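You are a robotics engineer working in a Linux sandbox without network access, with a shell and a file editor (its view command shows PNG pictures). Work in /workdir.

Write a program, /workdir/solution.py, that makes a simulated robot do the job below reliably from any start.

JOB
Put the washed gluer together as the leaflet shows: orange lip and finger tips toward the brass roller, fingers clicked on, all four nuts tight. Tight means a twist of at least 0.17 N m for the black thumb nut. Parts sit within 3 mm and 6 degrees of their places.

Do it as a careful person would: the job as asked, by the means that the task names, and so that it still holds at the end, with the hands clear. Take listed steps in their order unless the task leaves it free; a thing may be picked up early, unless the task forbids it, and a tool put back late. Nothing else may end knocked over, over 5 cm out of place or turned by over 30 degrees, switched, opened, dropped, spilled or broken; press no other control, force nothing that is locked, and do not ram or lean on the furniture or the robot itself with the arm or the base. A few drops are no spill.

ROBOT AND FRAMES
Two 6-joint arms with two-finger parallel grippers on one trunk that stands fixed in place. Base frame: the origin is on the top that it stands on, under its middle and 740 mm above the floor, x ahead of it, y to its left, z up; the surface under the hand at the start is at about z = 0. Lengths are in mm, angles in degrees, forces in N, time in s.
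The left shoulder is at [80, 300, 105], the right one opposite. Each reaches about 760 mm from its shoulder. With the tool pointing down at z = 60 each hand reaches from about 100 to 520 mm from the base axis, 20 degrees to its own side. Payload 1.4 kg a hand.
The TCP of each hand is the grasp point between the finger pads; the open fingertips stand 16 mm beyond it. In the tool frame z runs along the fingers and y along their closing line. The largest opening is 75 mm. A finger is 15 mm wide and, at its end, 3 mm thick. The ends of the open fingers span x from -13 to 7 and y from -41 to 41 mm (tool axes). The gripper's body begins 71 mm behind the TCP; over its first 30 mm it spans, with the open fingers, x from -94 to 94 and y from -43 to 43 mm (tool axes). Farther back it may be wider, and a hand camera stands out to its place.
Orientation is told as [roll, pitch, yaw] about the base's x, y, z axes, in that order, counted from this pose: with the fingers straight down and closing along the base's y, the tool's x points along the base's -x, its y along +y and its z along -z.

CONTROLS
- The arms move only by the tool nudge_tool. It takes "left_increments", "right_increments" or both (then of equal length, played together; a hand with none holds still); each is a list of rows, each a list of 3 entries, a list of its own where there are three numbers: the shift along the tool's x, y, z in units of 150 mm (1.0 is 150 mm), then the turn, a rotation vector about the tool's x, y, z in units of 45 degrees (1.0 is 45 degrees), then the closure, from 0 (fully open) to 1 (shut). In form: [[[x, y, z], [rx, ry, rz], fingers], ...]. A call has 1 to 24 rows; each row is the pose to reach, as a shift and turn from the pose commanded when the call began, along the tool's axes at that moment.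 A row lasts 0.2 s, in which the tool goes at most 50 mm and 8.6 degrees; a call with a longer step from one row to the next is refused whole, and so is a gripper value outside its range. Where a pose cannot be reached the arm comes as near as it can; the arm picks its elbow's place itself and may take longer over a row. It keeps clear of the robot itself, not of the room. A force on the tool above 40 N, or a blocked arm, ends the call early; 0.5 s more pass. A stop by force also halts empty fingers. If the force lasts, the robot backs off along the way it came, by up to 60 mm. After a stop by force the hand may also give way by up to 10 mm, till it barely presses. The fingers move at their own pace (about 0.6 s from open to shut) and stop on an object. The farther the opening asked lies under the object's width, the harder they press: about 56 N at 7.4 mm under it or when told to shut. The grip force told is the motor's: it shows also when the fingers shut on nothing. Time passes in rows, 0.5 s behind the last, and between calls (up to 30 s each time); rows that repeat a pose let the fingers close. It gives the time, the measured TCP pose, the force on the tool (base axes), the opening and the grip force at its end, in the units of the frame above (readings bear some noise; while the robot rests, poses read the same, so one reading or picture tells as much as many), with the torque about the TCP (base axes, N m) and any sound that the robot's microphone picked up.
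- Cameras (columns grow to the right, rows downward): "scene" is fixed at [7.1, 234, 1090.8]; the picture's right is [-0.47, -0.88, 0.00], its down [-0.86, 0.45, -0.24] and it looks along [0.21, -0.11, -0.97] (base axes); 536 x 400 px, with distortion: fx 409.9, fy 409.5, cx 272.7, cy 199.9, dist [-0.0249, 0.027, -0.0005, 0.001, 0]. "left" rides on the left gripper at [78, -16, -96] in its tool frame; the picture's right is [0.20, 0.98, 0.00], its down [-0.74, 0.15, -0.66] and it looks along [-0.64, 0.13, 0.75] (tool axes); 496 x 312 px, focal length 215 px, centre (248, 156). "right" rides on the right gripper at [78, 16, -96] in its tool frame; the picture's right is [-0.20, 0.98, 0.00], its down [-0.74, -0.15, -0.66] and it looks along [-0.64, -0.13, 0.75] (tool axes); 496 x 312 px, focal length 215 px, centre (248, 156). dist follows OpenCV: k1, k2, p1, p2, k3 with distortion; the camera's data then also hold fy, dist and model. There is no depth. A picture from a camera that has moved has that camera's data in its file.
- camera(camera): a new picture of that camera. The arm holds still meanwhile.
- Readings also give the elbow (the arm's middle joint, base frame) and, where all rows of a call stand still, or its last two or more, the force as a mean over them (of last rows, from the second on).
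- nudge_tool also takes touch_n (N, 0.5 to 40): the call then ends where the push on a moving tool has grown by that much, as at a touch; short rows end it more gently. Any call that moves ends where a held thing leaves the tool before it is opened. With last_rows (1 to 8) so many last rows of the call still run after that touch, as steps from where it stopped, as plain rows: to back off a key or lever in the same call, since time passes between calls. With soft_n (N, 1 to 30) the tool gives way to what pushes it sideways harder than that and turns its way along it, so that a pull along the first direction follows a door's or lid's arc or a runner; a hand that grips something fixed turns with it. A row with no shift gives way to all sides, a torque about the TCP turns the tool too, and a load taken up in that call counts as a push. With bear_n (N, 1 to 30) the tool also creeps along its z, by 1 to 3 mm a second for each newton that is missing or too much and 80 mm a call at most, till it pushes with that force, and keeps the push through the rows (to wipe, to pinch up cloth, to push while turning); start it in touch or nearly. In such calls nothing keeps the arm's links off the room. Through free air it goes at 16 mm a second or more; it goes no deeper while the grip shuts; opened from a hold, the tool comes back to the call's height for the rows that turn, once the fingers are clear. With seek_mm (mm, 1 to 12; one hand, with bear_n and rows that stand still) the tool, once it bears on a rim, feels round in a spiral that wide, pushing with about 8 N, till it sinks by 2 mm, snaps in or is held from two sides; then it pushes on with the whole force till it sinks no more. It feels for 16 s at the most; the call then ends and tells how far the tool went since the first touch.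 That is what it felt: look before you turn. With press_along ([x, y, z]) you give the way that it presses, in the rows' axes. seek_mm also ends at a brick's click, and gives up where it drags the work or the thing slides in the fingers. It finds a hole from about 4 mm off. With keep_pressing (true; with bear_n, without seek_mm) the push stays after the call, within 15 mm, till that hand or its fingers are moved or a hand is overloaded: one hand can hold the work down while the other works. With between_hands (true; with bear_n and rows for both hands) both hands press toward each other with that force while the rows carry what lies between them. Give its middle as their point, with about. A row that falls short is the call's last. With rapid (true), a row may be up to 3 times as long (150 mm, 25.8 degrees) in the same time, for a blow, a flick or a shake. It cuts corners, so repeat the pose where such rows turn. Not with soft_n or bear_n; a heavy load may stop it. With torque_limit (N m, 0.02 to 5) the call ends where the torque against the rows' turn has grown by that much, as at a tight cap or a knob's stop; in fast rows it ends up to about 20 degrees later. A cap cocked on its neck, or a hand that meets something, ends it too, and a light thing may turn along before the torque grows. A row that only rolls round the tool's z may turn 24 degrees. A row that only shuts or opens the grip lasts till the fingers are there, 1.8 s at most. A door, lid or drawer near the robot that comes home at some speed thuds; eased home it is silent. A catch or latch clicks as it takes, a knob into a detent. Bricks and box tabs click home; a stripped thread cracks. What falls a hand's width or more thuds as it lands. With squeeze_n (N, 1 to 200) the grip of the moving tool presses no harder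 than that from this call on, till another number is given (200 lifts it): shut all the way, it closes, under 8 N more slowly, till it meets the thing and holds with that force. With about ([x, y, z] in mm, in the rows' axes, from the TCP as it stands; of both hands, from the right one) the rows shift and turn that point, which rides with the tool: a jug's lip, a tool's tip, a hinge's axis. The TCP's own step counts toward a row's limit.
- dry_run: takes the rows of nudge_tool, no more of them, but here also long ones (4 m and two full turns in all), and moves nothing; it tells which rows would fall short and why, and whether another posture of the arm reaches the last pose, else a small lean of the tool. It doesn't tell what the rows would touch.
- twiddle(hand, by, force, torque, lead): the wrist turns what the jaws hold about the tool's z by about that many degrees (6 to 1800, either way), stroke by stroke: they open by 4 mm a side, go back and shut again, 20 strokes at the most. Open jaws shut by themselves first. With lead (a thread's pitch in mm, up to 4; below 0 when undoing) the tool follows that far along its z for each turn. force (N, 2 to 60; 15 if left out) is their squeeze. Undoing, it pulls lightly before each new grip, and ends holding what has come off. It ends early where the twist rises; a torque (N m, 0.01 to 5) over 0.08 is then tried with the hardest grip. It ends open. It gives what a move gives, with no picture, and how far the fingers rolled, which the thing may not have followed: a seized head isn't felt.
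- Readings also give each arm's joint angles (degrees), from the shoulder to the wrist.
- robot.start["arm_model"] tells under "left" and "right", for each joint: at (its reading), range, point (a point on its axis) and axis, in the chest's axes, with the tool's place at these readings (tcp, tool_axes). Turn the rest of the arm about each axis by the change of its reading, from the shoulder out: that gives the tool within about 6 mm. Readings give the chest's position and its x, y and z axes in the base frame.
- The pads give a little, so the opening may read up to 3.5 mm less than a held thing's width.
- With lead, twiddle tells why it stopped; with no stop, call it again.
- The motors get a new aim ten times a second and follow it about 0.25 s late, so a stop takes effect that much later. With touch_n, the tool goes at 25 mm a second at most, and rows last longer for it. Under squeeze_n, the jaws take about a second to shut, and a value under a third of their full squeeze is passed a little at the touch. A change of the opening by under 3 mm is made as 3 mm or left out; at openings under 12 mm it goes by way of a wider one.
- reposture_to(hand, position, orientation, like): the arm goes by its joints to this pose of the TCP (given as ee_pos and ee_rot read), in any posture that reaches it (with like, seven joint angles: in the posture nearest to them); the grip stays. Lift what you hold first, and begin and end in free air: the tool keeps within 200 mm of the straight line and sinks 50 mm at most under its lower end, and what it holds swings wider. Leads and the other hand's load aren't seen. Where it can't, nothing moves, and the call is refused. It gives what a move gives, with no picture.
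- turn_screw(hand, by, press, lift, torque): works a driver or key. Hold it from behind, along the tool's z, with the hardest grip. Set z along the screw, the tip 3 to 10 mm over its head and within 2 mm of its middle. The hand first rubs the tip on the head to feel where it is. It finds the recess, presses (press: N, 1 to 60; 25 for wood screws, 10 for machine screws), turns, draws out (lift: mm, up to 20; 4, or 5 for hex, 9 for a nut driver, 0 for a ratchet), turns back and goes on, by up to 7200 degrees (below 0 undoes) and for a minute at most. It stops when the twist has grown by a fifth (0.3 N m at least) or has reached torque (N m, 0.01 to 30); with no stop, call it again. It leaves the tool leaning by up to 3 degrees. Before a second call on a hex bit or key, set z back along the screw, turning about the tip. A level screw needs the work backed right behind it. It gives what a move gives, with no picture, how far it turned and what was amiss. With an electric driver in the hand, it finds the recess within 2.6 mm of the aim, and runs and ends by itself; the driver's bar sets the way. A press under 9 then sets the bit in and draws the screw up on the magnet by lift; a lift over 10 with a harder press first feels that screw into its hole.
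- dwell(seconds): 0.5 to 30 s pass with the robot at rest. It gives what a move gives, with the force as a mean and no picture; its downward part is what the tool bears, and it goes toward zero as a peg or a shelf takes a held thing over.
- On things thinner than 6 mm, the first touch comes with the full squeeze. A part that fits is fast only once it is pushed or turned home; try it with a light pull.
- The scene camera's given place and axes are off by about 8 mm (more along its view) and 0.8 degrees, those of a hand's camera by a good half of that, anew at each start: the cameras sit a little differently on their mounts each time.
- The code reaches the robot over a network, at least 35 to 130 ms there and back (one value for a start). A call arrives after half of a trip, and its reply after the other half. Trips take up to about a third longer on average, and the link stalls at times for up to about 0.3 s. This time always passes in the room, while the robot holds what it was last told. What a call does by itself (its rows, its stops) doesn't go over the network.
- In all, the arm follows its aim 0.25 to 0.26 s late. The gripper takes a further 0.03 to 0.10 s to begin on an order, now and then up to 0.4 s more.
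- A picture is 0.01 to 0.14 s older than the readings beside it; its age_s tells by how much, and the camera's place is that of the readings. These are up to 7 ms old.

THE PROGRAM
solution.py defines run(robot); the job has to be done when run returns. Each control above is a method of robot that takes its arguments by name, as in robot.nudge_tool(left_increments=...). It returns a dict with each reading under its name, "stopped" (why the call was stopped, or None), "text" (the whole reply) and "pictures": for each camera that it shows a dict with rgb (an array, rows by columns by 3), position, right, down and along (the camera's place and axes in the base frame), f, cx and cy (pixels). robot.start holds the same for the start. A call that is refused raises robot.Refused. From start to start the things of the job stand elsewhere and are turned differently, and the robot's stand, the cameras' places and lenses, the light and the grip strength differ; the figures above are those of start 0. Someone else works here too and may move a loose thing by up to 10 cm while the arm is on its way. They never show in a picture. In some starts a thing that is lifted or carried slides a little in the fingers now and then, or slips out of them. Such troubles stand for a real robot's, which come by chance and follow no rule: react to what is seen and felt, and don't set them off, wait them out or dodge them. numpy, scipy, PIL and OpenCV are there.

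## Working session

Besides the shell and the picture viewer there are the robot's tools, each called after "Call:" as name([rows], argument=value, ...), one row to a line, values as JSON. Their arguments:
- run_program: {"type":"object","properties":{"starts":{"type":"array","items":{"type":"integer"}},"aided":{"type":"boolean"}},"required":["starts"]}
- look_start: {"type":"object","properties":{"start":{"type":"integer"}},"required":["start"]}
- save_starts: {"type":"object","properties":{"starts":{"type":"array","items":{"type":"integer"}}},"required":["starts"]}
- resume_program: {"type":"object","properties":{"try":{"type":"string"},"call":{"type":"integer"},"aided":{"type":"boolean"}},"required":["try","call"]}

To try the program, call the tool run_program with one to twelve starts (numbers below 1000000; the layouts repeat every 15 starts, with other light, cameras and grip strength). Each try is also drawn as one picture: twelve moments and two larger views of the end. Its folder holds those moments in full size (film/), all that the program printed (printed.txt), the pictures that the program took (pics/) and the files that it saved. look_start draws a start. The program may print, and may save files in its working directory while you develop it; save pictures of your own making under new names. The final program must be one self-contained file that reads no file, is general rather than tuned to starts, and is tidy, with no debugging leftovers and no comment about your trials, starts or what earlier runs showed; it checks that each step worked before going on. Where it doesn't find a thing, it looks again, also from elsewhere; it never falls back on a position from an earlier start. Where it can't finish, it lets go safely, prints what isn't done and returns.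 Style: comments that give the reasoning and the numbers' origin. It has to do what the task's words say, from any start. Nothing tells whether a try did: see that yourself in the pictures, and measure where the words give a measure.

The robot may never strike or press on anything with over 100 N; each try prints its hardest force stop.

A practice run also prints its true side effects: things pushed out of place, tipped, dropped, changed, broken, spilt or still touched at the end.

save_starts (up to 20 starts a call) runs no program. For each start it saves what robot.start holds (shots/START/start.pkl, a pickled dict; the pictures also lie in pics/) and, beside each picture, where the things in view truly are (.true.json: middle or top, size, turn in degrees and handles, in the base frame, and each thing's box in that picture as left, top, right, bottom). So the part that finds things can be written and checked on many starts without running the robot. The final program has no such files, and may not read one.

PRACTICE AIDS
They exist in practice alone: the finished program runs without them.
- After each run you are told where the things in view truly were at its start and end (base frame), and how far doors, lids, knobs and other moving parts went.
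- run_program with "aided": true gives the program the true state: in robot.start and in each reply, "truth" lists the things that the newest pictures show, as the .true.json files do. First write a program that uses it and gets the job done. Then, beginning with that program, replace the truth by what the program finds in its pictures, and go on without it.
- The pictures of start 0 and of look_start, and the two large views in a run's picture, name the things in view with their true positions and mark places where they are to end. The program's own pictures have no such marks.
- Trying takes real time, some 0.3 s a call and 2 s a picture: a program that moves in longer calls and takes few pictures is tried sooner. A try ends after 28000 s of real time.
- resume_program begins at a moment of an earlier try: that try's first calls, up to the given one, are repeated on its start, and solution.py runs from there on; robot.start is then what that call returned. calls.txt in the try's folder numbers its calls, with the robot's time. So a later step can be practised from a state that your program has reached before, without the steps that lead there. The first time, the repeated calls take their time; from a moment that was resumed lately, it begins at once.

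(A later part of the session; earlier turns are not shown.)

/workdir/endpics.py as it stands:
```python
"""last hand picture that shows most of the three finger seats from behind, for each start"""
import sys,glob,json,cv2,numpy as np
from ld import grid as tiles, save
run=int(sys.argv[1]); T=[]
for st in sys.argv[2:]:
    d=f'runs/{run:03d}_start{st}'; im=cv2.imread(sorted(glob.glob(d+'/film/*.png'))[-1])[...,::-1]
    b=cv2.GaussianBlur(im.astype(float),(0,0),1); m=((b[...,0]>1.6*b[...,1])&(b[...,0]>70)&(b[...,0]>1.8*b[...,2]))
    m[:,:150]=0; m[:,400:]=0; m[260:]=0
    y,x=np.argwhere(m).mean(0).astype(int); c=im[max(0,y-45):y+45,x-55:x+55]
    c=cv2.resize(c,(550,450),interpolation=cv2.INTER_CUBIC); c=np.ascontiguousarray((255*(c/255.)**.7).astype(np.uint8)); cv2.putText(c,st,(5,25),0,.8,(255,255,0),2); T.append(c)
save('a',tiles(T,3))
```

View /workdir/v/b.png

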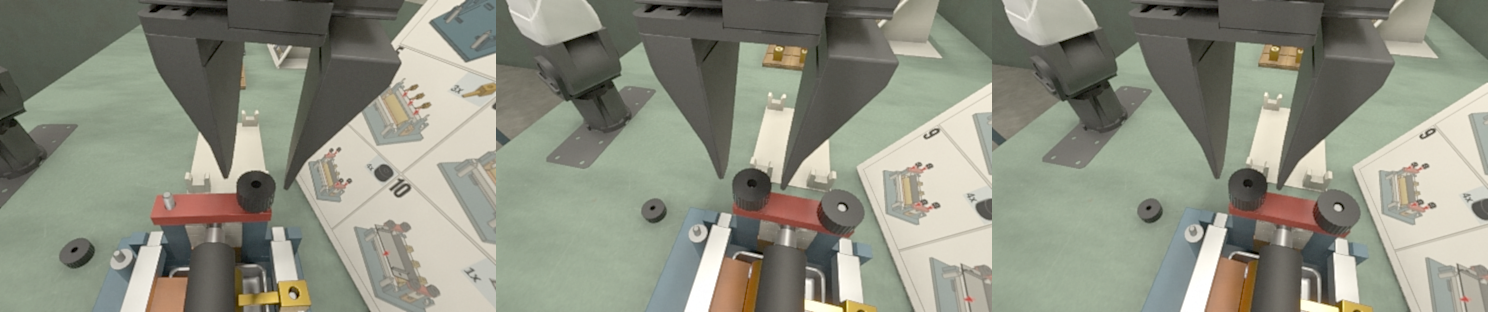

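Call:
run_program(starts=[128,129,130,131,141])

```text
start 128: the program ran to its end; ended at 3141 s after 1994 calls; force stops 0; side effects: none; picture: runs/044_start128/film.png
truly, at the start (base frame, mm): bronze bearing middle [184.0, 416.0, 15.0], turned -67.0 degrees; nylon bearing middle [279.0, -364.0, 16.0], turned -104.0 degrees; red cheek cap middle [304.0, 494.0, 5.0], turned -105.0 degrees; bronze bearing middle [261.0, 399.0, 15.0], turned -73.0 degrees; nylon bearing middle [425.0, -308.0, 16.0], turned -92.0 degrees; red cheek cap middle [161.0, -344.0, 5.0], turned -122.0 degrees; steel glue pan middle [203.0, 287.0, 12.0], turned -87.0 degrees; brass glue roller middle [324.0, 315.0, 25.0], turned -90.0 degrees; black rubber roller middle [396.0, 315.0, 25.0], turned -90.0 degrees; orange wiper bar middle [295.0, -178.0, 8.0], turned -100.0 degrees; peg bar middle [366.0, -205.0, 11.0], turned -97.0 degrees; steel feed plate middle [158.0, -146.0, 7.0], turned -81.0 degrees; black thumb nut middle [208.0, 167.0, 7.0], turned -63.0 degrees; black thumb nut middle [195.0, 87.0, 7.0], turned -122.0 degrees; black thumb nut middle [219.0, 38.0, 7.0], turned -89.0 degrees; black thumb nut middle [146.0, 61.0, 7.0], turned -84.0 degrees
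truly, at the end (base frame, mm): bronze bearing middle [355.0, -30.0, 41.0], turned -90.0 degrees; nylon bearing middle [355.0, 150.0, 72.0], turned -90.0 degrees; red cheek cap middle [355.0, 150.0, 95.0], turned -90.0 degrees; bronze bearing middle [355.0, 150.0, 41.0], turned -90.0 degrees; nylon bearing middle [355.0, -30.0, 72.0], turned -90.0 degrees; red cheek cap middle [354.0, -29.0, 95.0], turned -90.0 degrees; steel glue pan middle [355.0, 60.0, 26.0], turned -90.0 degrees; brass glue roller middle [354.0, 59.0, 46.0], turned -90.0 degrees; black rubber roller middle [355.0, 59.0, 80.0], turned -90.0 degrees; orange wiper bar middle [315.0, 60.0, 49.0], turned -90.0 degrees; peg bar middle [405.0, 60.0, 52.0], turned -90.0 degrees; steel feed plate middle [289.0, 60.0, 70.0], turned -90.0 degrees; black thumb nut middle [327.0, -30.0, 106.0], turned -121.0 degrees; black thumb nut middle [327.0, 150.0, 106.0], turned -114.0 degrees; black thumb nut middle [383.0, -30.0, 106.0], turned 161.0 degrees; black thumb nut middle [383.0, 150.0, 106.0], turned -50.0 degrees
Setback with the bronze bearing: it is not where it was.
The gluer is put together.

start 129: the program ran to its end; ended at 2588 s after 1544 calls; force stops 0; side effects: none; picture: runs/044_start129/film.png
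truly, at the start (base frame, mm): bronze bearing middle [145.0, 412.0, 15.0], turned -74.0 degrees; nylon bearing middle [267.0, -333.0, 16.0], turned -80.0 degrees; red cheek cap middle [429.0, 490.0, 5.0], turned -76.0 degrees; bronze bearing middle [222.0, 430.0, 15.0], turned -88.0 degrees; nylon bearing middle [396.0, -264.0, 16.0], turned -101.0 degrees; red cheek cap middle [192.0, -362.0, 5.0], turned -122.0 degrees; steel glue pan middle [203.0, 287.0, 12.0], turned -98.0 degrees; brass glue roller middle [324.0, 315.0, 25.0], turned -90.0 degrees; black rubber roller middle [396.0, 315.0, 25.0], turned -90.0 degrees; orange wiper bar middle [291.0, -188.0, 8.0], turned -95.0 degrees; peg bar middle [348.0, -185.0, 11.0], turned -89.0 degrees; steel feed plate middle [165.0, -184.0, 7.0], turned -87.0 degrees; black thumb nut middle [148.0, 90.0, 7.0], turned -87.0 degrees; black thumb nut middle [226.0, 155.0, 7.0], turned -94.0 degrees; black thumb nut middle [191.0, 21.0, 7.0], turned -85.0 degrees; black thumb nut middle [214.0, -33.0, 7.0], turned -79.0 degrees
truly, at the end (base frame, mm): bronze bearing middle [355.0, -30.0, 41.0], turned -90.0 degrees; red cheek cap middle [355.0, 150.0, 95.0], turned -90.0 degrees; nylon bearing middle [355.0, -30.0, 72.0], turned -90.0 degrees; red cheek cap middle [354.0, -31.0, 95.0], turned -90.0 degrees; steel glue pan middle [355.0, 61.0, 26.0], turned -90.0 degrees; brass glue roller middle [355.0, 60.0, 46.0], turned -90.0 degrees; black rubber roller middle [355.0, 59.0, 80.0], turned -90.0 degrees; orange wiper bar middle [315.0, 60.0, 49.0], turned -90.0 degrees; peg bar middle [405.0, 60.0, 52.0], turned -90.0 degrees; steel feed plate middle [289.0, 60.0, 70.0], turned -90.0 degrees; black thumb nut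 middle [383.0, 150.0, 106.0], turned -49.0 degrees; black thumb nut middle [327.0, -30.0, 106.0], turned -150.0 degrees; black thumb nut middle [327.0, 150.0, 106.0], turned -55.0 degrees; black thumb nut middle [383.0, -30.0, 106.0], turned 151.0 degrees; brass stripper finger middle [393.0, 104.0, 64.0], turned -90.0 degrees; brass stripper finger middle [393.0, 16.0, 64.0], turned -90.0 degrees
The gluer is put together.

start 130: the program ran to its end; ended at 2520 s after 1480 calls; force stops 0; side effects: none; picture: runs/044_start130/film.png
truly, at the start (base frame, mm): bronze bearing middle [142.0, 409.0, 15.0], turned -100.0 degrees; nylon bearing middle [329.0, -345.0, 16.0], turned -114.0 degrees; red cheek cap middle [291.0, 498.0, 5.0], turned -104.0 degrees; bronze bearing middle [244.0, 450.0, 15.0], turned -87.0 degrees; nylon bearing middle [470.0, -350.0, 16.0], turned -91.0 degrees; red cheek cap middle [197.0, -346.0, 5.0], turned -83.0 degrees; steel glue pan middle [202.0, 298.0, 12.0], turned -84.0 degrees; brass glue roller middle [324.0, 315.0, 25.0], turned -90.0 degrees; black rubber roller middle [396.0, 315.0, 25.0], turned -90.0 degrees; orange wiper bar middle [312.0, -184.0, 8.0], turned -88.0 degrees; peg bar middle [379.0, -208.0, 11.0], turned -91.0 degrees; steel feed plate middle [233.0, -197.0, 17.0], turned -88.0 degrees; black thumb nut middle [192.0, 171.0, 7.0], turned -78.0 degrees; black thumb nut middle [179.0, 104.0, 7.0], turned -74.0 degrees; black thumb nut middle [170.0, 34.0, 7.0], turned -70.0 degrees; black thumb nut middle [217.0, -59.0, 7.0], turned -103.0 degrees
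truly, at the end (base frame, mm): bronze bearing middle [355.0, -30.0, 41.0], turned -90.0 degrees; red cheek cap middle [355.0, 150.0, 95.0], turned -90.0 degrees; nylon bearing middle [355.0, -30.0, 72.0], turned -90.0 degrees; red cheek cap middle [354.0, -31.0, 95.0], turned -90.0 degrees; steel glue pan middle [355.0, 61.0, 26.0], turned -90.0 degrees; brass glue roller middle [355.0, 61.0, 46.0], turned -90.0 degrees; black rubber roller middle [355.0, 60.0, 80.0], turned -90.0 degrees; orange wiper bar middle [315.0, 60.0, 49.0], turned -90.0 degrees; peg bar middle [405.0, 60.0, 52.0], turned -90.0 degrees; steel feed plate middle [289.0, 60.0, 70.0], turned -90.0 degrees; black thumb nut middle [327.0, -30.0, 106.0], turned -137.0 degrees; black thumb nut middle [327.0, 150.0, 106.0], turned -41.0 degrees; black thumb nut middle [383.0, 150.0, 106.0], turned -33.0 degrees; black thumb nut middle [383.0, -30.0, 106.0], turned 155.0 degrees; brass stripper finger middle [393.0, 16.0, 64.0], turned -90.0 degrees; brass stripper finger middle [393.0, 104.0, 64.0], turned -90.0 degrees
Setback with the thumb nut: it is not where it was.
The gluer is put together.

start 131: the program ran to its end; ended at 2594 s after 1505 calls; force stops 0; side effects: none; picture: runs/044_start131/film.png
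truly, at the start (base frame, mm): nylon bearing middle [319.0, -331.0, 16.0], turned -89.0 degrees; red cheek cap middle [286.0, 482.0, 5.0], turned -64.0 degrees; bronze bearing middle [143.0, 456.0, 15.0], turned -111.0 degrees; nylon bearing middle [460.0, -340.0, 16.0], turned -76.0 degrees; red cheek cap middle [335.0, -380.0, 5.0], turned -109.0 degrees; steel glue pan middle [205.0, 289.0, 12.0], turned -95.0 degrees; brass glue roller middle [324.0, 315.0, 25.0], turned -90.0 degrees; black rubber roller middle [396.0, 315.0, 25.0], turned -90.0 degrees; orange wiper bar middle [317.0, -206.0, 8.0], turned -91.0 degrees; peg bar middle [369.0, -189.0, 11.0], turned -85.0 degrees; steel feed plate middle [227.0, -191.0, 17.0], turned -96.0 degrees; black thumb nut middle [225.0, 179.0, 7.0], turned -108.0 degrees; black thumb nut middle [170.0, 107.0, 7.0], turned -70.0 degrees; black thumb nut middle [196.0, 45.0, 7.0], turned -93.0 degrees; black thumb nut middle [198.0, -6.0, 7.0], turned -91.0 degrees; brass stripper finger middle [416.0, -106.0, 7.0], turned 10.0 degrees
truly, at the end (base frame, mm): red cheek cap middle [355.0, 149.0, 95.0], turned -90.0 degrees; bronze bearing middle [355.0, -30.0, 41.0], turned -90.0 degrees; nylon bearing middle [355.0, -30.0, 72.0], turned -90.0 degrees; red cheek cap middle [354.0, -31.0, 95.0], turned -90.0 degrees; steel glue pan middle [355.0, 61.0, 26.0], turned -90.0 degrees; brass glue roller middle [355.0, 60.0, 46.0], turned -90.0 degrees; black rubber roller middle [355.0, 59.0, 80.0], turned -90.0 degrees; orange wiper bar middle [315.0, 61.0, 49.0], turned -90.0 degrees; peg bar middle [405.0, 60.0, 52.0], turned -90.0 degrees; steel feed plate middle [289.0, 60.0, 70.0], turned -90.0 degrees; black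 thumb nut middle [327.0, -30.0, 106.0], turned -165.0 degrees; black thumb nut middle [383.0, 150.0, 106.0], turned -39.0 degrees; black thumb nut middle [327.0, 150.0, 106.0], turned -59.0 degrees; black thumb nut middle [383.0, -30.0, 106.0], turned -153.0 degrees; brass stripper finger middle [393.0, 104.0, 64.0], turned -90.0 degrees; brass stripper finger middle [393.0, 60.0, 64.0], turned -90.0 degrees
The gluer is put together.

start 141: the program ran to its end; ended at 2979 s after 1834 calls; force stops 0; side effects: none; picture: runs/044_start141/film.png
truly, at the start (base frame, mm): bronze bearing middle [227.0, 400.0, 15.0], turned -100.0 degrees; nylon bearing middle [235.0, -351.0, 16.0], turned -98.0 degrees; red cheek cap middle [428.0, 461.0, 5.0], turned -113.0 degrees; nylon bearing middle [478.0, -227.0, 16.0], turned -64.0 degrees; red cheek cap middle [337.0, -398.0, 5.0], turned -76.0 degrees; steel glue pan middle [178.0, 269.0, 12.0], turned -94.0 degrees; brass glue roller middle [324.0, 315.0, 25.0], turned -90.0 degrees; black rubber roller middle [396.0, 315.0, 25.0], turned -90.0 degrees; orange wiper bar middle [277.0, -195.0, 8.0], turned -95.0 degrees; peg bar middle [352.0, -207.0, 11.0], turned -84.0 degrees; steel feed plate middle [98.0, -108.0, 7.0], turned -93.0 degrees; black thumb nut middle [258.0, 235.0, 7.0], turned -98.0 degrees; black thumb nut middle [167.0, 3.0, 7.0], turned -84.0 degrees; black thumb nut middle [222.0, 107.0, 7.0], turned -93.0 degrees; black thumb nut middle [146.0, 58.0, 7.0], turned -80.0 degrees; brass stripper finger middle [475.0, -103.0, 7.0], turned -14.0 degrees
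truly, at the end (base frame, mm): bronze bearing middle [355.0, 150.0, 41.0], turned -90.0 degrees; nylon bearing middle [355.0, 150.0, 72.0], turned -90.0 degrees; red cheek cap middle [354.0, 151.0, 95.0], turned -90.0 degrees; bronze bearing middle [355.0, -30.0, 41.0], turned -90.0 degrees; nylon bearing middle [355.0, -30.0, 72.0], turned -90.0 degrees; red cheek cap middle [354.0, -31.0, 95.0], turned -90.0 degrees; steel glue pan middle [355.0, 61.0, 26.0], turned -90.0 degrees; brass glue roller middle [355.0, 61.0, 46.0], turned -90.0 degrees; black rubber roller middle [355.0, 60.0, 80.0], turned -90.0 degrees; orange wiper bar middle [316.0, 61.0, 49.0], turned -90.0 degrees; peg bar middle [405.0, 59.0, 52.0], turned -90.0 degrees; steel feed plate middle [289.0, 60.0, 70.0], turned -90.0 degrees; black thumb nut middle [327.0, -30.0, 106.0], turned 157.0 degrees; black thumb nut middle [383.0, -30.0, 106.0], turned 175.0 degrees; black thumb nut middle [327.0, 150.0, 106.0], turned -14.0 degrees; black thumb nut middle [383.0, 150.0, 106.0], turned 4.0 degrees
The gluer is put together.
```

```bash
cd /workdir; cmp solution.py final_v11.py && echo same; python3 endpics.py 44 128 129 130 131 141; for s in 128 129 141; do echo $s; ls runs/044_start$s/film | tr '\n' ' '; echo; ls runs/044_start$s/pics | wc -l; done; sed -n 400,412p runs/044_start128/calls.txt | cut -c1-200
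```

```text
same
128
00_0s.png 01_74s.png 02_147s.png 03_301s.png 04_578s.png 05_793s.png 06_1090s.png 07_1342s.png 08_1835s.png 09_2503s.png 10_2776s.png 11_3141s.png 
454
129
00_0s.png 01_49s.png 02_151s.png 03_234s.png 04_361s.png 05_686s.png 06_849s.png 07_1163s.png 08_1429s.png 09_1759s.png 10_2407s.png 11_2588s.png 
402
141
00_0s.png 01_70s.png 02_172s.png 03_274s.png 04_424s.png 05_804s.png 06_991s.png 07_1355s.png 08_1670s.png 09_2054s.png 10_2802s.png 11_2979s.png 
410
400 586.9 s nudge_tool
401 587.6 s nudge_tool
402 588.4 s nudge_tool
403 589.2 s nudge_tool
404 590.0 s nudge_tool
405 590.7 s nudge_tool
406 591.5 s nudge_tool
407 592.2 s nudge_tool
408 593.6 s nudge_tool
409 596.0 s nudge_tool
410 596.0 s camera
411 598.6 s nudge_tool
412 600.8 s nudge_tool
```

View /workdir/v/a.png

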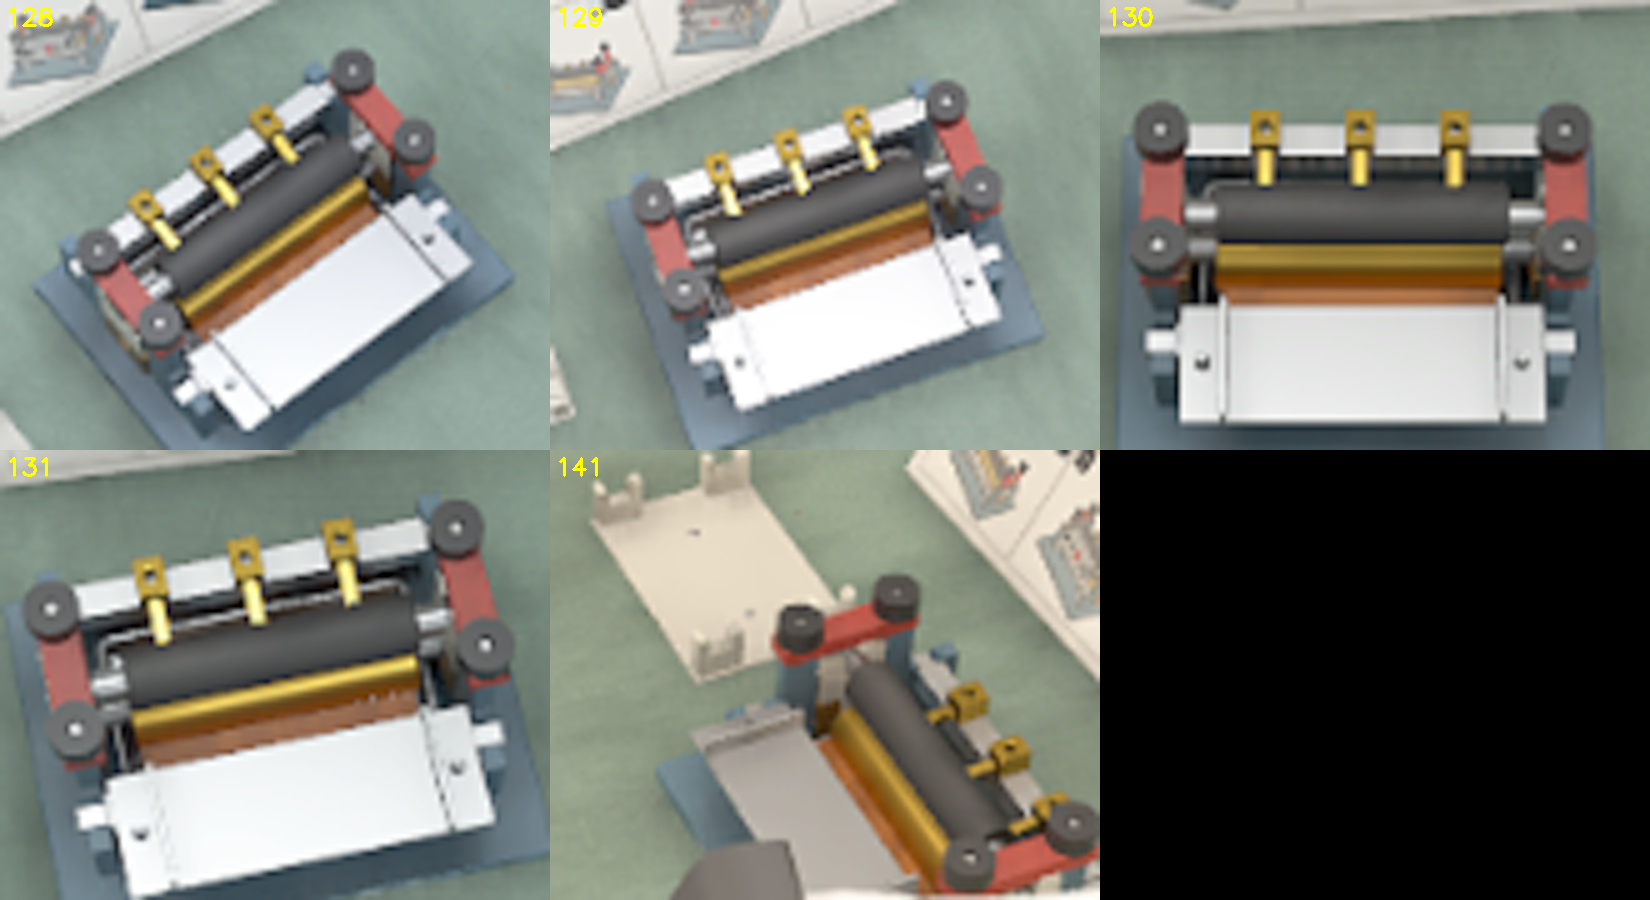

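```bash
cd /workdir && python3 - <<'E'
for s in (128,129,130,131,141):
    L=[l.split() for l in open(f'runs/044_start{s}/calls.txt') if l[0].isdigit()]
    c=[int(l[0]) for l in L if l[3]=='camera']
    print(s,len(c),'long stretches without a picture:',[(a,b-a) for a,b in zip(c,c[1:]) if b-a>35])
E
```

```text
128 224 long stretches without a picture: [(1245, 144), (1422, 133), (1591, 163), (1793, 144)]
129 198 long stretches without a picture: [(781, 142), (956, 123), (1139, 164), (1342, 142)]
130 200 long stretches without a picture: [(748, 125), (906, 125), (1114, 144), (1306, 139)]
131 194 long stretches without a picture: [(798, 129), (960, 128), (1147, 144), (1338, 131)]
141 202 long stretches without a picture: [(1070, 154), (1260, 136), (1438, 146), (1623, 146)]
```

Call:
run_program(starts=[132,133,134,135,136,139])

```text
start 132: the program ran to its end; ended at 2717 s after 1553 calls; force stops 0; side effects: none; picture: runs/045_start132/film.png
truly, at the start (base frame, mm): bronze bearing middle [153.0, 417.0, 15.0], turned -62.0 degrees; nylon bearing middle [288.0, -325.0, 16.0], turned -75.0 degrees; red cheek cap middle [316.0, 490.0, 5.0], turned -80.0 degrees; bronze bearing middle [231.0, 488.0, 15.0], turned -79.0 degrees; nylon bearing middle [537.0, -261.0, 16.0], turned -99.0 degrees; red cheek cap middle [170.0, -327.0, 5.0], turned -110.0 degrees; steel glue pan middle [207.0, 294.0, 12.0], turned -90.0 degrees; brass glue roller middle [324.0, 315.0, 25.0], turned -90.0 degrees; black rubber roller middle [396.0, 315.0, 25.0], turned -90.0 degrees; orange wiper bar middle [295.0, -189.0, 8.0], turned -85.0 degrees; peg bar middle [448.0, -201.0, 11.0], turned -87.0 degrees; steel feed plate middle [161.0, -142.0, 7.0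], turned -86.0 degrees; black thumb nut middle [148.0, 105.0, 7.0], turned -70.0 degrees; black thumb nut middle [211.0, 127.0, 7.0], turned -80.0 degrees; black thumb nut middle [187.0, 27.0, 7.0], turned -112.0 degrees; black thumb nut middle [225.0, -85.0, 7.0], turned -77.0 degrees
truly, at the end (base frame, mm): bronze bearing middle [355.0, -30.0, 41.0], turned -90.0 degrees; red cheek cap middle [354.0, 150.0, 95.0], turned -90.0 degrees; nylon bearing middle [355.0, -30.0, 72.0], turned -90.0 degrees; red cheek cap middle [354.0, -31.0, 95.0], turned -90.0 degrees; steel glue pan middle [355.0, 61.0, 26.0], turned -90.0 degrees; brass glue roller middle [355.0, 59.0, 46.0], turned -90.0 degrees; black rubber roller middle [355.0, 60.0, 80.0], turned -90.0 degrees; orange wiper bar middle [316.0, 61.0, 49.0], turned -90.0 degrees; peg bar middle [405.0, 60.0, 52.0], turned -90.0 degrees; steel feed plate middle [289.0, 60.0, 70.0], turned -90.0 degrees; black thumb nut middle [327.0, -30.0, 106.0], turned -40.0 degrees; black thumb nut middle [383.0, 150.0, 106.0], turned -45.0 degrees; black thumb nut middle [327.0, 150.0, 106.0], turned -81.0 degrees; black thumb nut middle [383.0, -30.0, 106.0], turned -130.0 degrees; brass stripper finger middle [392.0, 104.0, 64.0], turned -90.0 degrees; brass stripper finger middle [392.0, 16.0, 64.0], turned -90.0 degrees
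Setback with the peg bar: it is not where it was.
The gluer is put together.

start 133: the program ran to its end; ended at 2436 s after 1456 calls; force stops 0; side effects: none; picture: runs/045_start133/film.png
truly, at the start (base frame, mm): bronze bearing middle [166.0, 401.0, 15.0], turned -105.0 degrees; nylon bearing middle [293.0, -378.0, 16.0], turned -65.0 degrees; red cheek cap middle [192.0, 479.0, 5.0], turned -122.0 degrees; bronze bearing middle [364.0, 505.0, 15.0], turned -79.0 degrees; nylon bearing middle [490.0, -349.0, 16.0], turned -101.0 degrees; red cheek cap middle [176.0, -310.0, 5.0], turned -99.0 degrees; steel glue pan middle [202.0, 286.0, 12.0], turned -75.0 degrees; brass glue roller middle [324.0, 315.0, 25.0], turned -90.0 degrees; black rubber roller middle [396.0, 315.0, 25.0], turned -90.0 degrees; orange wiper bar middle [303.0, -193.0, 8.0], turned -88.0 degrees; peg bar middle [357.0, -208.0, 11.0], turned -86.0 degrees; steel feed plate middle [143.0, -102.0, 7.0], turned -84.0 degrees; black thumb nut middle [165.0, 162.0, 7.0], turned -113.0 degrees; black thumb nut middle [194.0, 101.0, 7.0], turned -76.0 degrees; black thumb nut middle [185.0, 29.0, 7.0], turned -108.0 degrees; black thumb nut middle [219.0, -24.0, 7.0], turned -89.0 degrees
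truly, at the end (base frame, mm): bronze bearing middle [355.0, -30.0, 41.0], turned -90.0 degrees; red cheek cap middle [354.0, 150.0, 95.0], turned -90.0 degrees; nylon bearing middle [355.0, -30.0, 72.0], turned -90.0 degrees; red cheek cap middle [354.0, -30.0, 95.0], turned -90.0 degrees; steel glue pan middle [355.0, 61.0, 26.0], turned -90.0 degrees; brass glue roller middle [355.0, 60.0, 46.0], turned -90.0 degrees; black rubber roller middle [355.0, 60.0, 80.0], turned -90.0 degrees; orange wiper bar middle [315.0, 60.0, 49.0], turned -90.0 degrees; peg bar middle [405.0, 60.0, 52.0], turned -90.0 degrees; steel feed plate middle [289.0, 60.0, 70.0], turned -90.0 degrees; black thumb nut middle [327.0, -30.0, 106.0], turned -170.0 degrees; black thumb nut middle [383.0, 150.0, 106.0], turned -48.0 degrees; black thumb nut middle [327.0, 150.0, 106.0], turned -103.0 degrees; black thumb nut middle [383.0, -30.0, 106.0], turned -146.0 degrees; brass stripper finger middle [392.0, 60.0, 64.0], turned -91.0 degrees; brass stripper finger middle [392.0, 16.0, 64.0], turned -90.0 degrees
The gluer is put together.

start 134: the program ran to its end; ended at 2615 s after 1482 calls; force stops 0; side effects: none; picture: runs/045_start134/film.png
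truly, at the start (base frame, mm): bronze bearing middle [254.0, 411.0, 15.0], turned -53.0 degrees; nylon bearing middle [340.0, -308.0, 16.0], turned -79.0 degrees; red cheek cap middle [304.0, 474.0, 5.0], turned -118.0 degrees; bronze bearing middle [212.0, 477.0, 15.0], turned -105.0 degrees; nylon bearing middle [475.0, -258.0, 16.0], turned -122.0 degrees; red cheek cap middle [165.0, -313.0, 5.0], turned -63.0 degrees; steel glue pan middle [176.0, 290.0, 12.0], turned -102.0 degrees; brass glue roller middle [324.0, 315.0, 25.0], turned -90.0 degrees; black rubber roller middle [396.0, 315.0, 25.0], turned -90.0 degrees; orange wiper bar middle [296.0, -173.0, 8.0], turned -102.0 degrees; peg bar middle [370.0, -175.0, 11.0], turned -87.0 degrees; steel feed plate middle [145.0, -164.0, 7.0], turned -72.0 degrees; black thumb nut middle [150.0, 89.0, 7.0], turned -104.0 degrees; black thumb nut middle [197.0, 119.0, 7.0], turned -96.0 degrees; black thumb nut middle [210.0, 19.0, 7.0], turned -117.0 degrees; black thumb nut middle [180.0, -32.0, 7.0], turned -69.0 degrees
truly, at the end (base frame, mm): nylon bearing middle [355.0, 150.0, 72.0], turned -90.0 degrees; red cheek cap middle [355.0, 150.0, 95.0], turned -90.0 degrees; bronze bearing middle [355.0, 150.0, 41.0], turned -90.0 degrees; nylon bearing middle [355.0, -30.0, 72.0], turned -90.0 degrees; red cheek cap middle [354.0, -31.0, 95.0], turned -90.0 degrees; steel glue pan middle [355.0, 61.0, 26.0], turned -90.0 degrees; brass glue roller middle [355.0, 60.0, 46.0], turned -90.0 degrees; black rubber roller middle [355.0, 61.0, 80.0], turned -90.0 degrees; orange wiper bar middle [315.0, 60.0, 49.0], turned -90.0 degrees; peg bar middle [405.0, 59.0, 52.0], turned -90.0 degrees; steel feed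 plate middle [289.0, 60.0, 70.0], turned -90.0 degrees; black thumb nut middle [383.0, 150.0, 106.0], turned -71.0 degrees; black thumb nut middle [327.0, 150.0, 106.0], turned -63.0 degrees; black thumb nut middle [327.0, -30.0, 106.0], turned -174.0 degrees; black thumb nut middle [383.0, -30.0, 106.0], turned -120.0 degrees; brass stripper finger middle [393.0, 59.0, 64.0], turned -90.0 degrees
Setback with the glue pan: stopped in row 5 (left hand): the held thing left the tool.
The gluer is put together.

start 135: the program ran to its end; ended at 3154 s after 1904 calls; force stops 0; side effects: none; picture: runs/045_start135/film.png
truly, at the start (base frame, mm): bronze bearing middle [223.0, 408.0, 15.0], turned -103.0 degrees; nylon bearing middle [336.0, -325.0, 16.0], turned -104.0 degrees; red cheek cap middle [367.0, 482.0, 5.0], turned -88.0 degrees; bronze bearing middle [199.0, 487.0, 15.0], turned -83.0 degrees; nylon bearing middle [526.0, -299.0, 16.0], turned -58.0 degrees; red cheek cap middle [270.0, -393.0, 5.0], turned -69.0 degrees; steel glue pan middle [192.0, 301.0, 12.0], turned -95.0 degrees; brass glue roller middle [324.0, 315.0, 25.0], turned -90.0 degrees; black rubber roller middle [396.0, 315.0, 25.0], turned -90.0 degrees; orange wiper bar middle [311.0, -193.0, 8.0], turned -90.0 degrees; peg bar middle [363.0, -190.0, 11.0], turned -90.0 degrees; steel feed plate middle [227.0, -197.0, 17.0], turned -98.0 degrees; black thumb nut middle [143.0, 44.0, 7.0], turned -118.0 degrees; black thumb nut middle [211.0, 172.0, 7.0], turned -89.0 degrees; black thumb nut middle [189.0, 125.0, 7.0], turned -77.0 degrees; black thumb nut middle [180.0, -55.0, 7.0], turned -85.0 degrees
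truly, at the end (base frame, mm): bronze bearing middle [355.0, -30.0, 41.0], turned -90.0 degrees; red cheek cap middle [355.0, 151.0, 95.0], turned -90.0 degrees; nylon bearing middle [355.0, -30.0, 72.0], turned -90.0 degrees; red cheek cap middle [354.0, -31.0, 95.0], turned -90.0 degrees; steel glue pan middle [355.0, 60.0, 26.0], turned -90.0 degrees; brass glue roller middle [355.0, 60.0, 46.0], turned -90.0 degrees; black rubber roller middle [355.0, 60.0, 80.0], turned -90.0 degrees; orange wiper bar middle [315.0, 60.0, 49.0], turned -90.0 degrees; peg bar middle [405.0, 60.0, 52.0], turned -90.0 degrees; steel feed plate middle [289.0, 61.0, 70.0], turned -90.0 degrees; black thumb nut middle [383.0, 150.0, 106.0], turned -39.0 degrees; black thumb nut middle [327.0, -30.0, 106.0], turned -104.0 degrees; black thumb nut middle [327.0, 150.0, 106.0], turned -45.0 degrees; black thumb nut middle [383.0, -30.0, 106.0], turned -145.0 degrees; brass stripper finger middle [392.0, 104.0, 64.0], turned -90.0 degrees; brass stripper finger middle [392.0, 16.0, 64.0], turned -90.0 degrees
Setback with the glue pan: stopped in row 4 (left hand): the held thing left the tool.
The gluer is put together.

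start 136: the program ran to its end; ended at 2492 s after 1492 calls; force stops 0; side effects: none; picture: runs/045_start136/film.png
truly, at the start (base frame, mm): bronze bearing middle [200.0, 411.0, 15.0], turned -117.0 degrees; nylon bearing middle [318.0, -342.0, 16.0], turned -95.0 degrees; red cheek cap middle [347.0, 453.0, 5.0], turned -110.0 degrees; bronze bearing middle [139.0, 417.0, 15.0], turned -73.0 degrees; nylon bearing middle [523.0, -315.0, 16.0], turned -73.0 degrees; red cheek cap middle [232.0, -384.0, 5.0], turned -106.0 degrees; steel glue pan middle [188.0, 280.0, 12.0], turned -78.0 degrees; brass glue roller middle [324.0, 315.0, 25.0], turned -90.0 degrees; black rubber roller middle [396.0, 315.0, 25.0], turned -90.0 degrees; orange wiper bar middle [310.0, -196.0, 8.0], turned -93.0 degrees; peg bar middle [368.0, -177.0, 11.0], turned -89.0 degrees; steel feed plate middle [222.0, -171.0, 17.0], turned -88.0 degrees; black thumb nut middle [164.0, 76.0, 7.0], turned -91.0 degrees; black thumb nut middle [208.0, 72.0, 7.0], turned -100.0 degrees; black thumb nut middle [172.0, 15.0, 7.0], turned -82.0 degrees; black thumb nut middle [223.0, -13.0, 7.0], turned -84.0 degrees
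truly, at the end (base frame, mm): bronze bearing middle [355.0, 150.0, 41.0], turned -90.0 degrees; nylon bearing middle [355.0, 150.0, 72.0], turned -90.0 degrees; red cheek cap middle [355.0, 150.0, 95.0], turned -90.0 degrees; nylon bearing middle [355.0, -30.0, 72.0], turned -90.0 degrees; red cheek cap middle [355.0, -31.0, 95.0], turned -90.0 degrees; steel glue pan middle [355.0, 61.0, 26.0], turned -90.0 degrees; brass glue roller middle [355.0, 60.0, 46.0], turned -90.0 degrees; black rubber roller middle [355.0, 60.0, 80.0], turned -90.0 degrees; orange wiper bar middle [315.0, 60.0, 49.0], turned -90.0 degrees; peg bar middle [405.0, 60.0, 52.0], turned -90.0 degrees; steel feed plate middle [289.0, 60.0, 70.0], turned -90.0 degrees; black thumb nut middle [383.0, 150.0, 106.0], turned -60.0 degrees; black thumb nut middle [327.0, 150.0, 106.0], turned -68.0 degrees; black thumb nut middle [383.0, -30.0, 106.0], turned -135.0 degrees; black thumb nut middle [327.0, -30.0, 106.0], turned 170.0 degrees; brass stripper finger middle [393.0, 104.0, 64.0], turned -90.0 degrees
Setback with the red cap: the pose is out of reach.
Setback with the red cap: there is no free way.
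The gluer is put together.

start 139: the program ran to its end; ended at 3186 s after 1943 calls; force stops 0; side effects: none; picture: runs/045_start139/film.png
truly, at the start (base frame, mm): nylon bearing middle [379.0, -282.0, 16.0], turned -79.0 degrees; red cheek cap middle [294.0, 482.0, 5.0], turned -75.0 degrees; bronze bearing middle [211.0, 504.0, 15.0], turned -67.0 degrees; nylon bearing middle [485.0, -356.0, 16.0], turned -68.0 degrees; red cheek cap middle [283.0, -390.0, 5.0], turned -108.0 degrees; steel glue pan middle [213.0, 280.0, 12.0], turned -98.0 degrees; brass glue roller middle [324.0, 315.0, 25.0], turned -90.0 degrees; black rubber roller middle [396.0, 315.0, 25.0], turned -90.0 degrees; orange wiper bar middle [291.0, -208.0, 8.0], turned -91.0 degrees; peg bar middle [453.0, -208.0, 11.0], turned -92.0 degrees; steel feed plate middle [106.0, -103.0, 7.0], turned -85.0 degrees; black thumb nut middle [166.0, 96.0, 7.0], turned -105.0 degrees; black thumb nut middle [224.0, 163.0, 7.0], turned -93.0 degrees; black thumb nut middle [186.0, 45.0, 7.0], turned -118.0 degrees; black thumb nut middle [214.0, -57.0, 7.0], turned -74.0 degrees; brass stripper finger middle [476.0, 19.0, 7.0], turned 17.0 degrees
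truly, at the end (base frame, mm): bronze bearing middle [355.0, -30.0, 41.0], turned -90.0 degrees; red cheek cap middle [354.0, 149.0, 95.0], turned -90.0 degrees; nylon bearing middle [355.0, -30.0, 72.0], turned -90.0 degrees; red cheek cap middle [354.0, -30.0, 95.0], turned -90.0 degrees; steel glue pan middle [355.0, 61.0, 26.0], turned -90.0 degrees; brass glue roller middle [354.0, 60.0, 46.0], turned -90.0 degrees; black rubber roller middle [355.0, 60.0, 80.0], turned -90.0 degrees; orange wiper bar middle [315.0, 60.0, 49.0], turned -90.0 degrees; peg bar middle [405.0, 60.0, 52.0], turned -90.0 degrees; steel feed plate middle [289.0, 60.0, 70.0], turned -90.0 degrees; black thumb nut middle [327.0, 150.0, 106.0], turned -109.0 degrees; black thumb nut middle [327.0, -30.0, 106.0], turned -150.0 degrees; black thumb nut middle [383.0, 150.0, 106.0], turned -80.0 degrees; black thumb nut middle [383.0, -30.0, 106.0], turned -167.0 degrees; brass stripper finger middle [392.0, 104.0, 64.0], turned -90.0 degrees; brass stripper finger middle [392.0, 60.0, 64.0], turned -90.0 degrees
Setback with the brass roller: stopped in row 7 (left hand): the held thing left the tool.
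Setback with the brass roller: it does not go in.
Setback with the brass roller: stopped in row 5 (left hand): the held thing left the tool.
Setback with the brass roller: stopped in row 5 (left hand): the held thing left the tool.
Setback with the thumb nut: it is not where it was.
The gluer is put together.
```

```bash
cd /workdir; cmp solution.py final_v11.py && echo same; python3 endpics.py 45 132 133 134 135 136 139; python3 - <<'E'
for r,s in ((44,128),(44,141),(45,135),(45,139),(45,133)):
    L=[l.split() for l in open(f'runs/0{r}_start{s}/calls.txt') if l[0].isdigit()]
    c=[int(l[0]) for l in L if l[3]=='camera']
    print(s,len(c),[(a,b-a) for a,b in zip(c,c[1:]) if b-a>18])
E
grep -h "stroke 200" runs/042_start*/notes.txt | awk '{print $(NF-1), $NF}' | sort -n | tr '\n' ';'; ls runs/045_start139/pics | sed -n 100,150p | grep png | tr '\n' ' '
```

```text
same
128 224 [(385, 25), (410, 26), (440, 25), (467, 23), (490, 22), (516, 22), (538, 26), (566, 27), (593, 32), (644, 26), (672, 31), (708, 26), (771, 23), (794, 26), (820, 26), (846, 29), (875, 22), (897, 30), (927, 26), (953, 26), (979, 28), (1245, 144), (1422, 133), (1591, 163), (1793, 144)]
141 202 [(368, 30), (420, 28), (490, 26), (516, 26), (545, 24), (569, 27), (599, 27), (626, 26), (654, 22), (678, 24), (702, 28), (730, 25), (755, 27), (782, 26), (808, 28), (1070, 154), (1260, 136), (1438, 146), (1623, 146)]
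135 220 [(437, 21), (484, 30), (514, 25), (550, 29), (579, 31), (610, 26), (639, 25), (666, 26), (694, 23), (719, 26), (749, 26), (778, 23), (805, 29), (836, 30), (913, 22), (1168, 144), (1353, 124), (1546, 140), (1727, 140)]
139 273 [(728, 28), (811, 30), (888, 31), (1149, 154), (1338, 147), (1559, 141), (1742, 147)]
133 186 [(331, 30), (379, 27), (444, 28), (472, 20), (719, 134), (889, 147), (1079, 143), (1261, 139)]
24 41;28 52;30 40;31 31;31 54;32 53;32 59;34 32;34 42;35 39;35 46;36 38;36 39;36 43;36 49;36 51;36 53;37 48;37 61;41 33;42 68;43 35;47 57;64 46;1085_left.png 1088_left.png 1092_left.png 1094_left.png 109_right.png 1106_left.png 1111_left.png 1114_left.png 1120_left.png 1124_left.png 1126_left.png 112_right.png 1134_left.png 1141_right.png 1147_right.png 1152_right.png 1159_right.png 1163_right.png 116_right.png 1173_right.png 1179_left.png 1186_left.png 1190_left.png 1194_left.png 1196_left.png 119_right.png 
```

View /workdir/v/a.png

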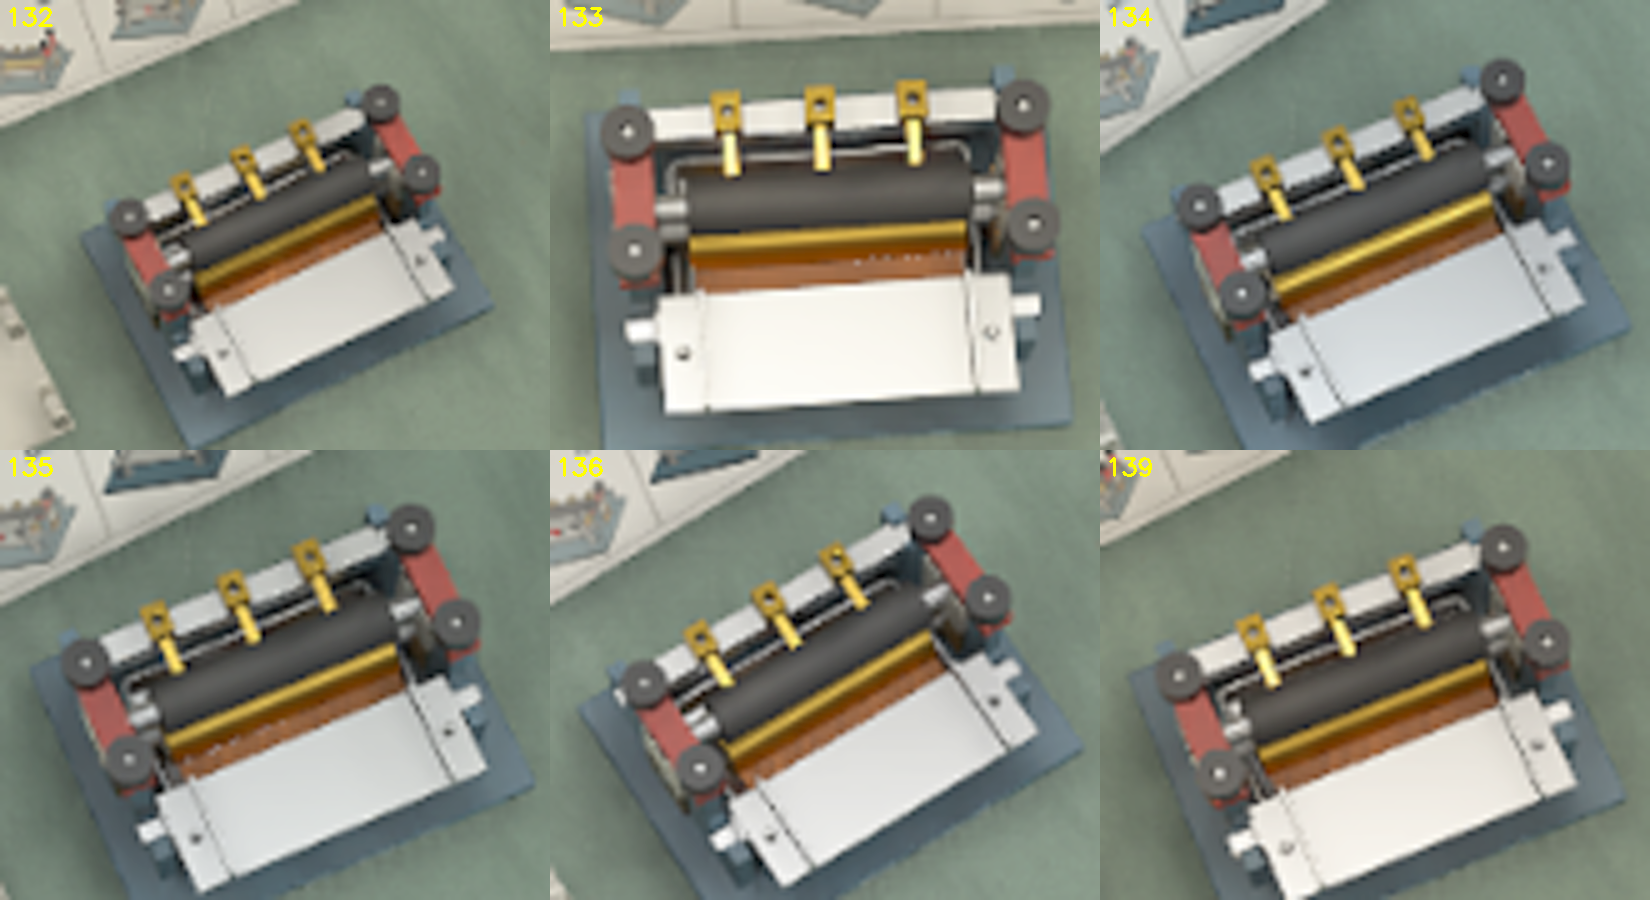

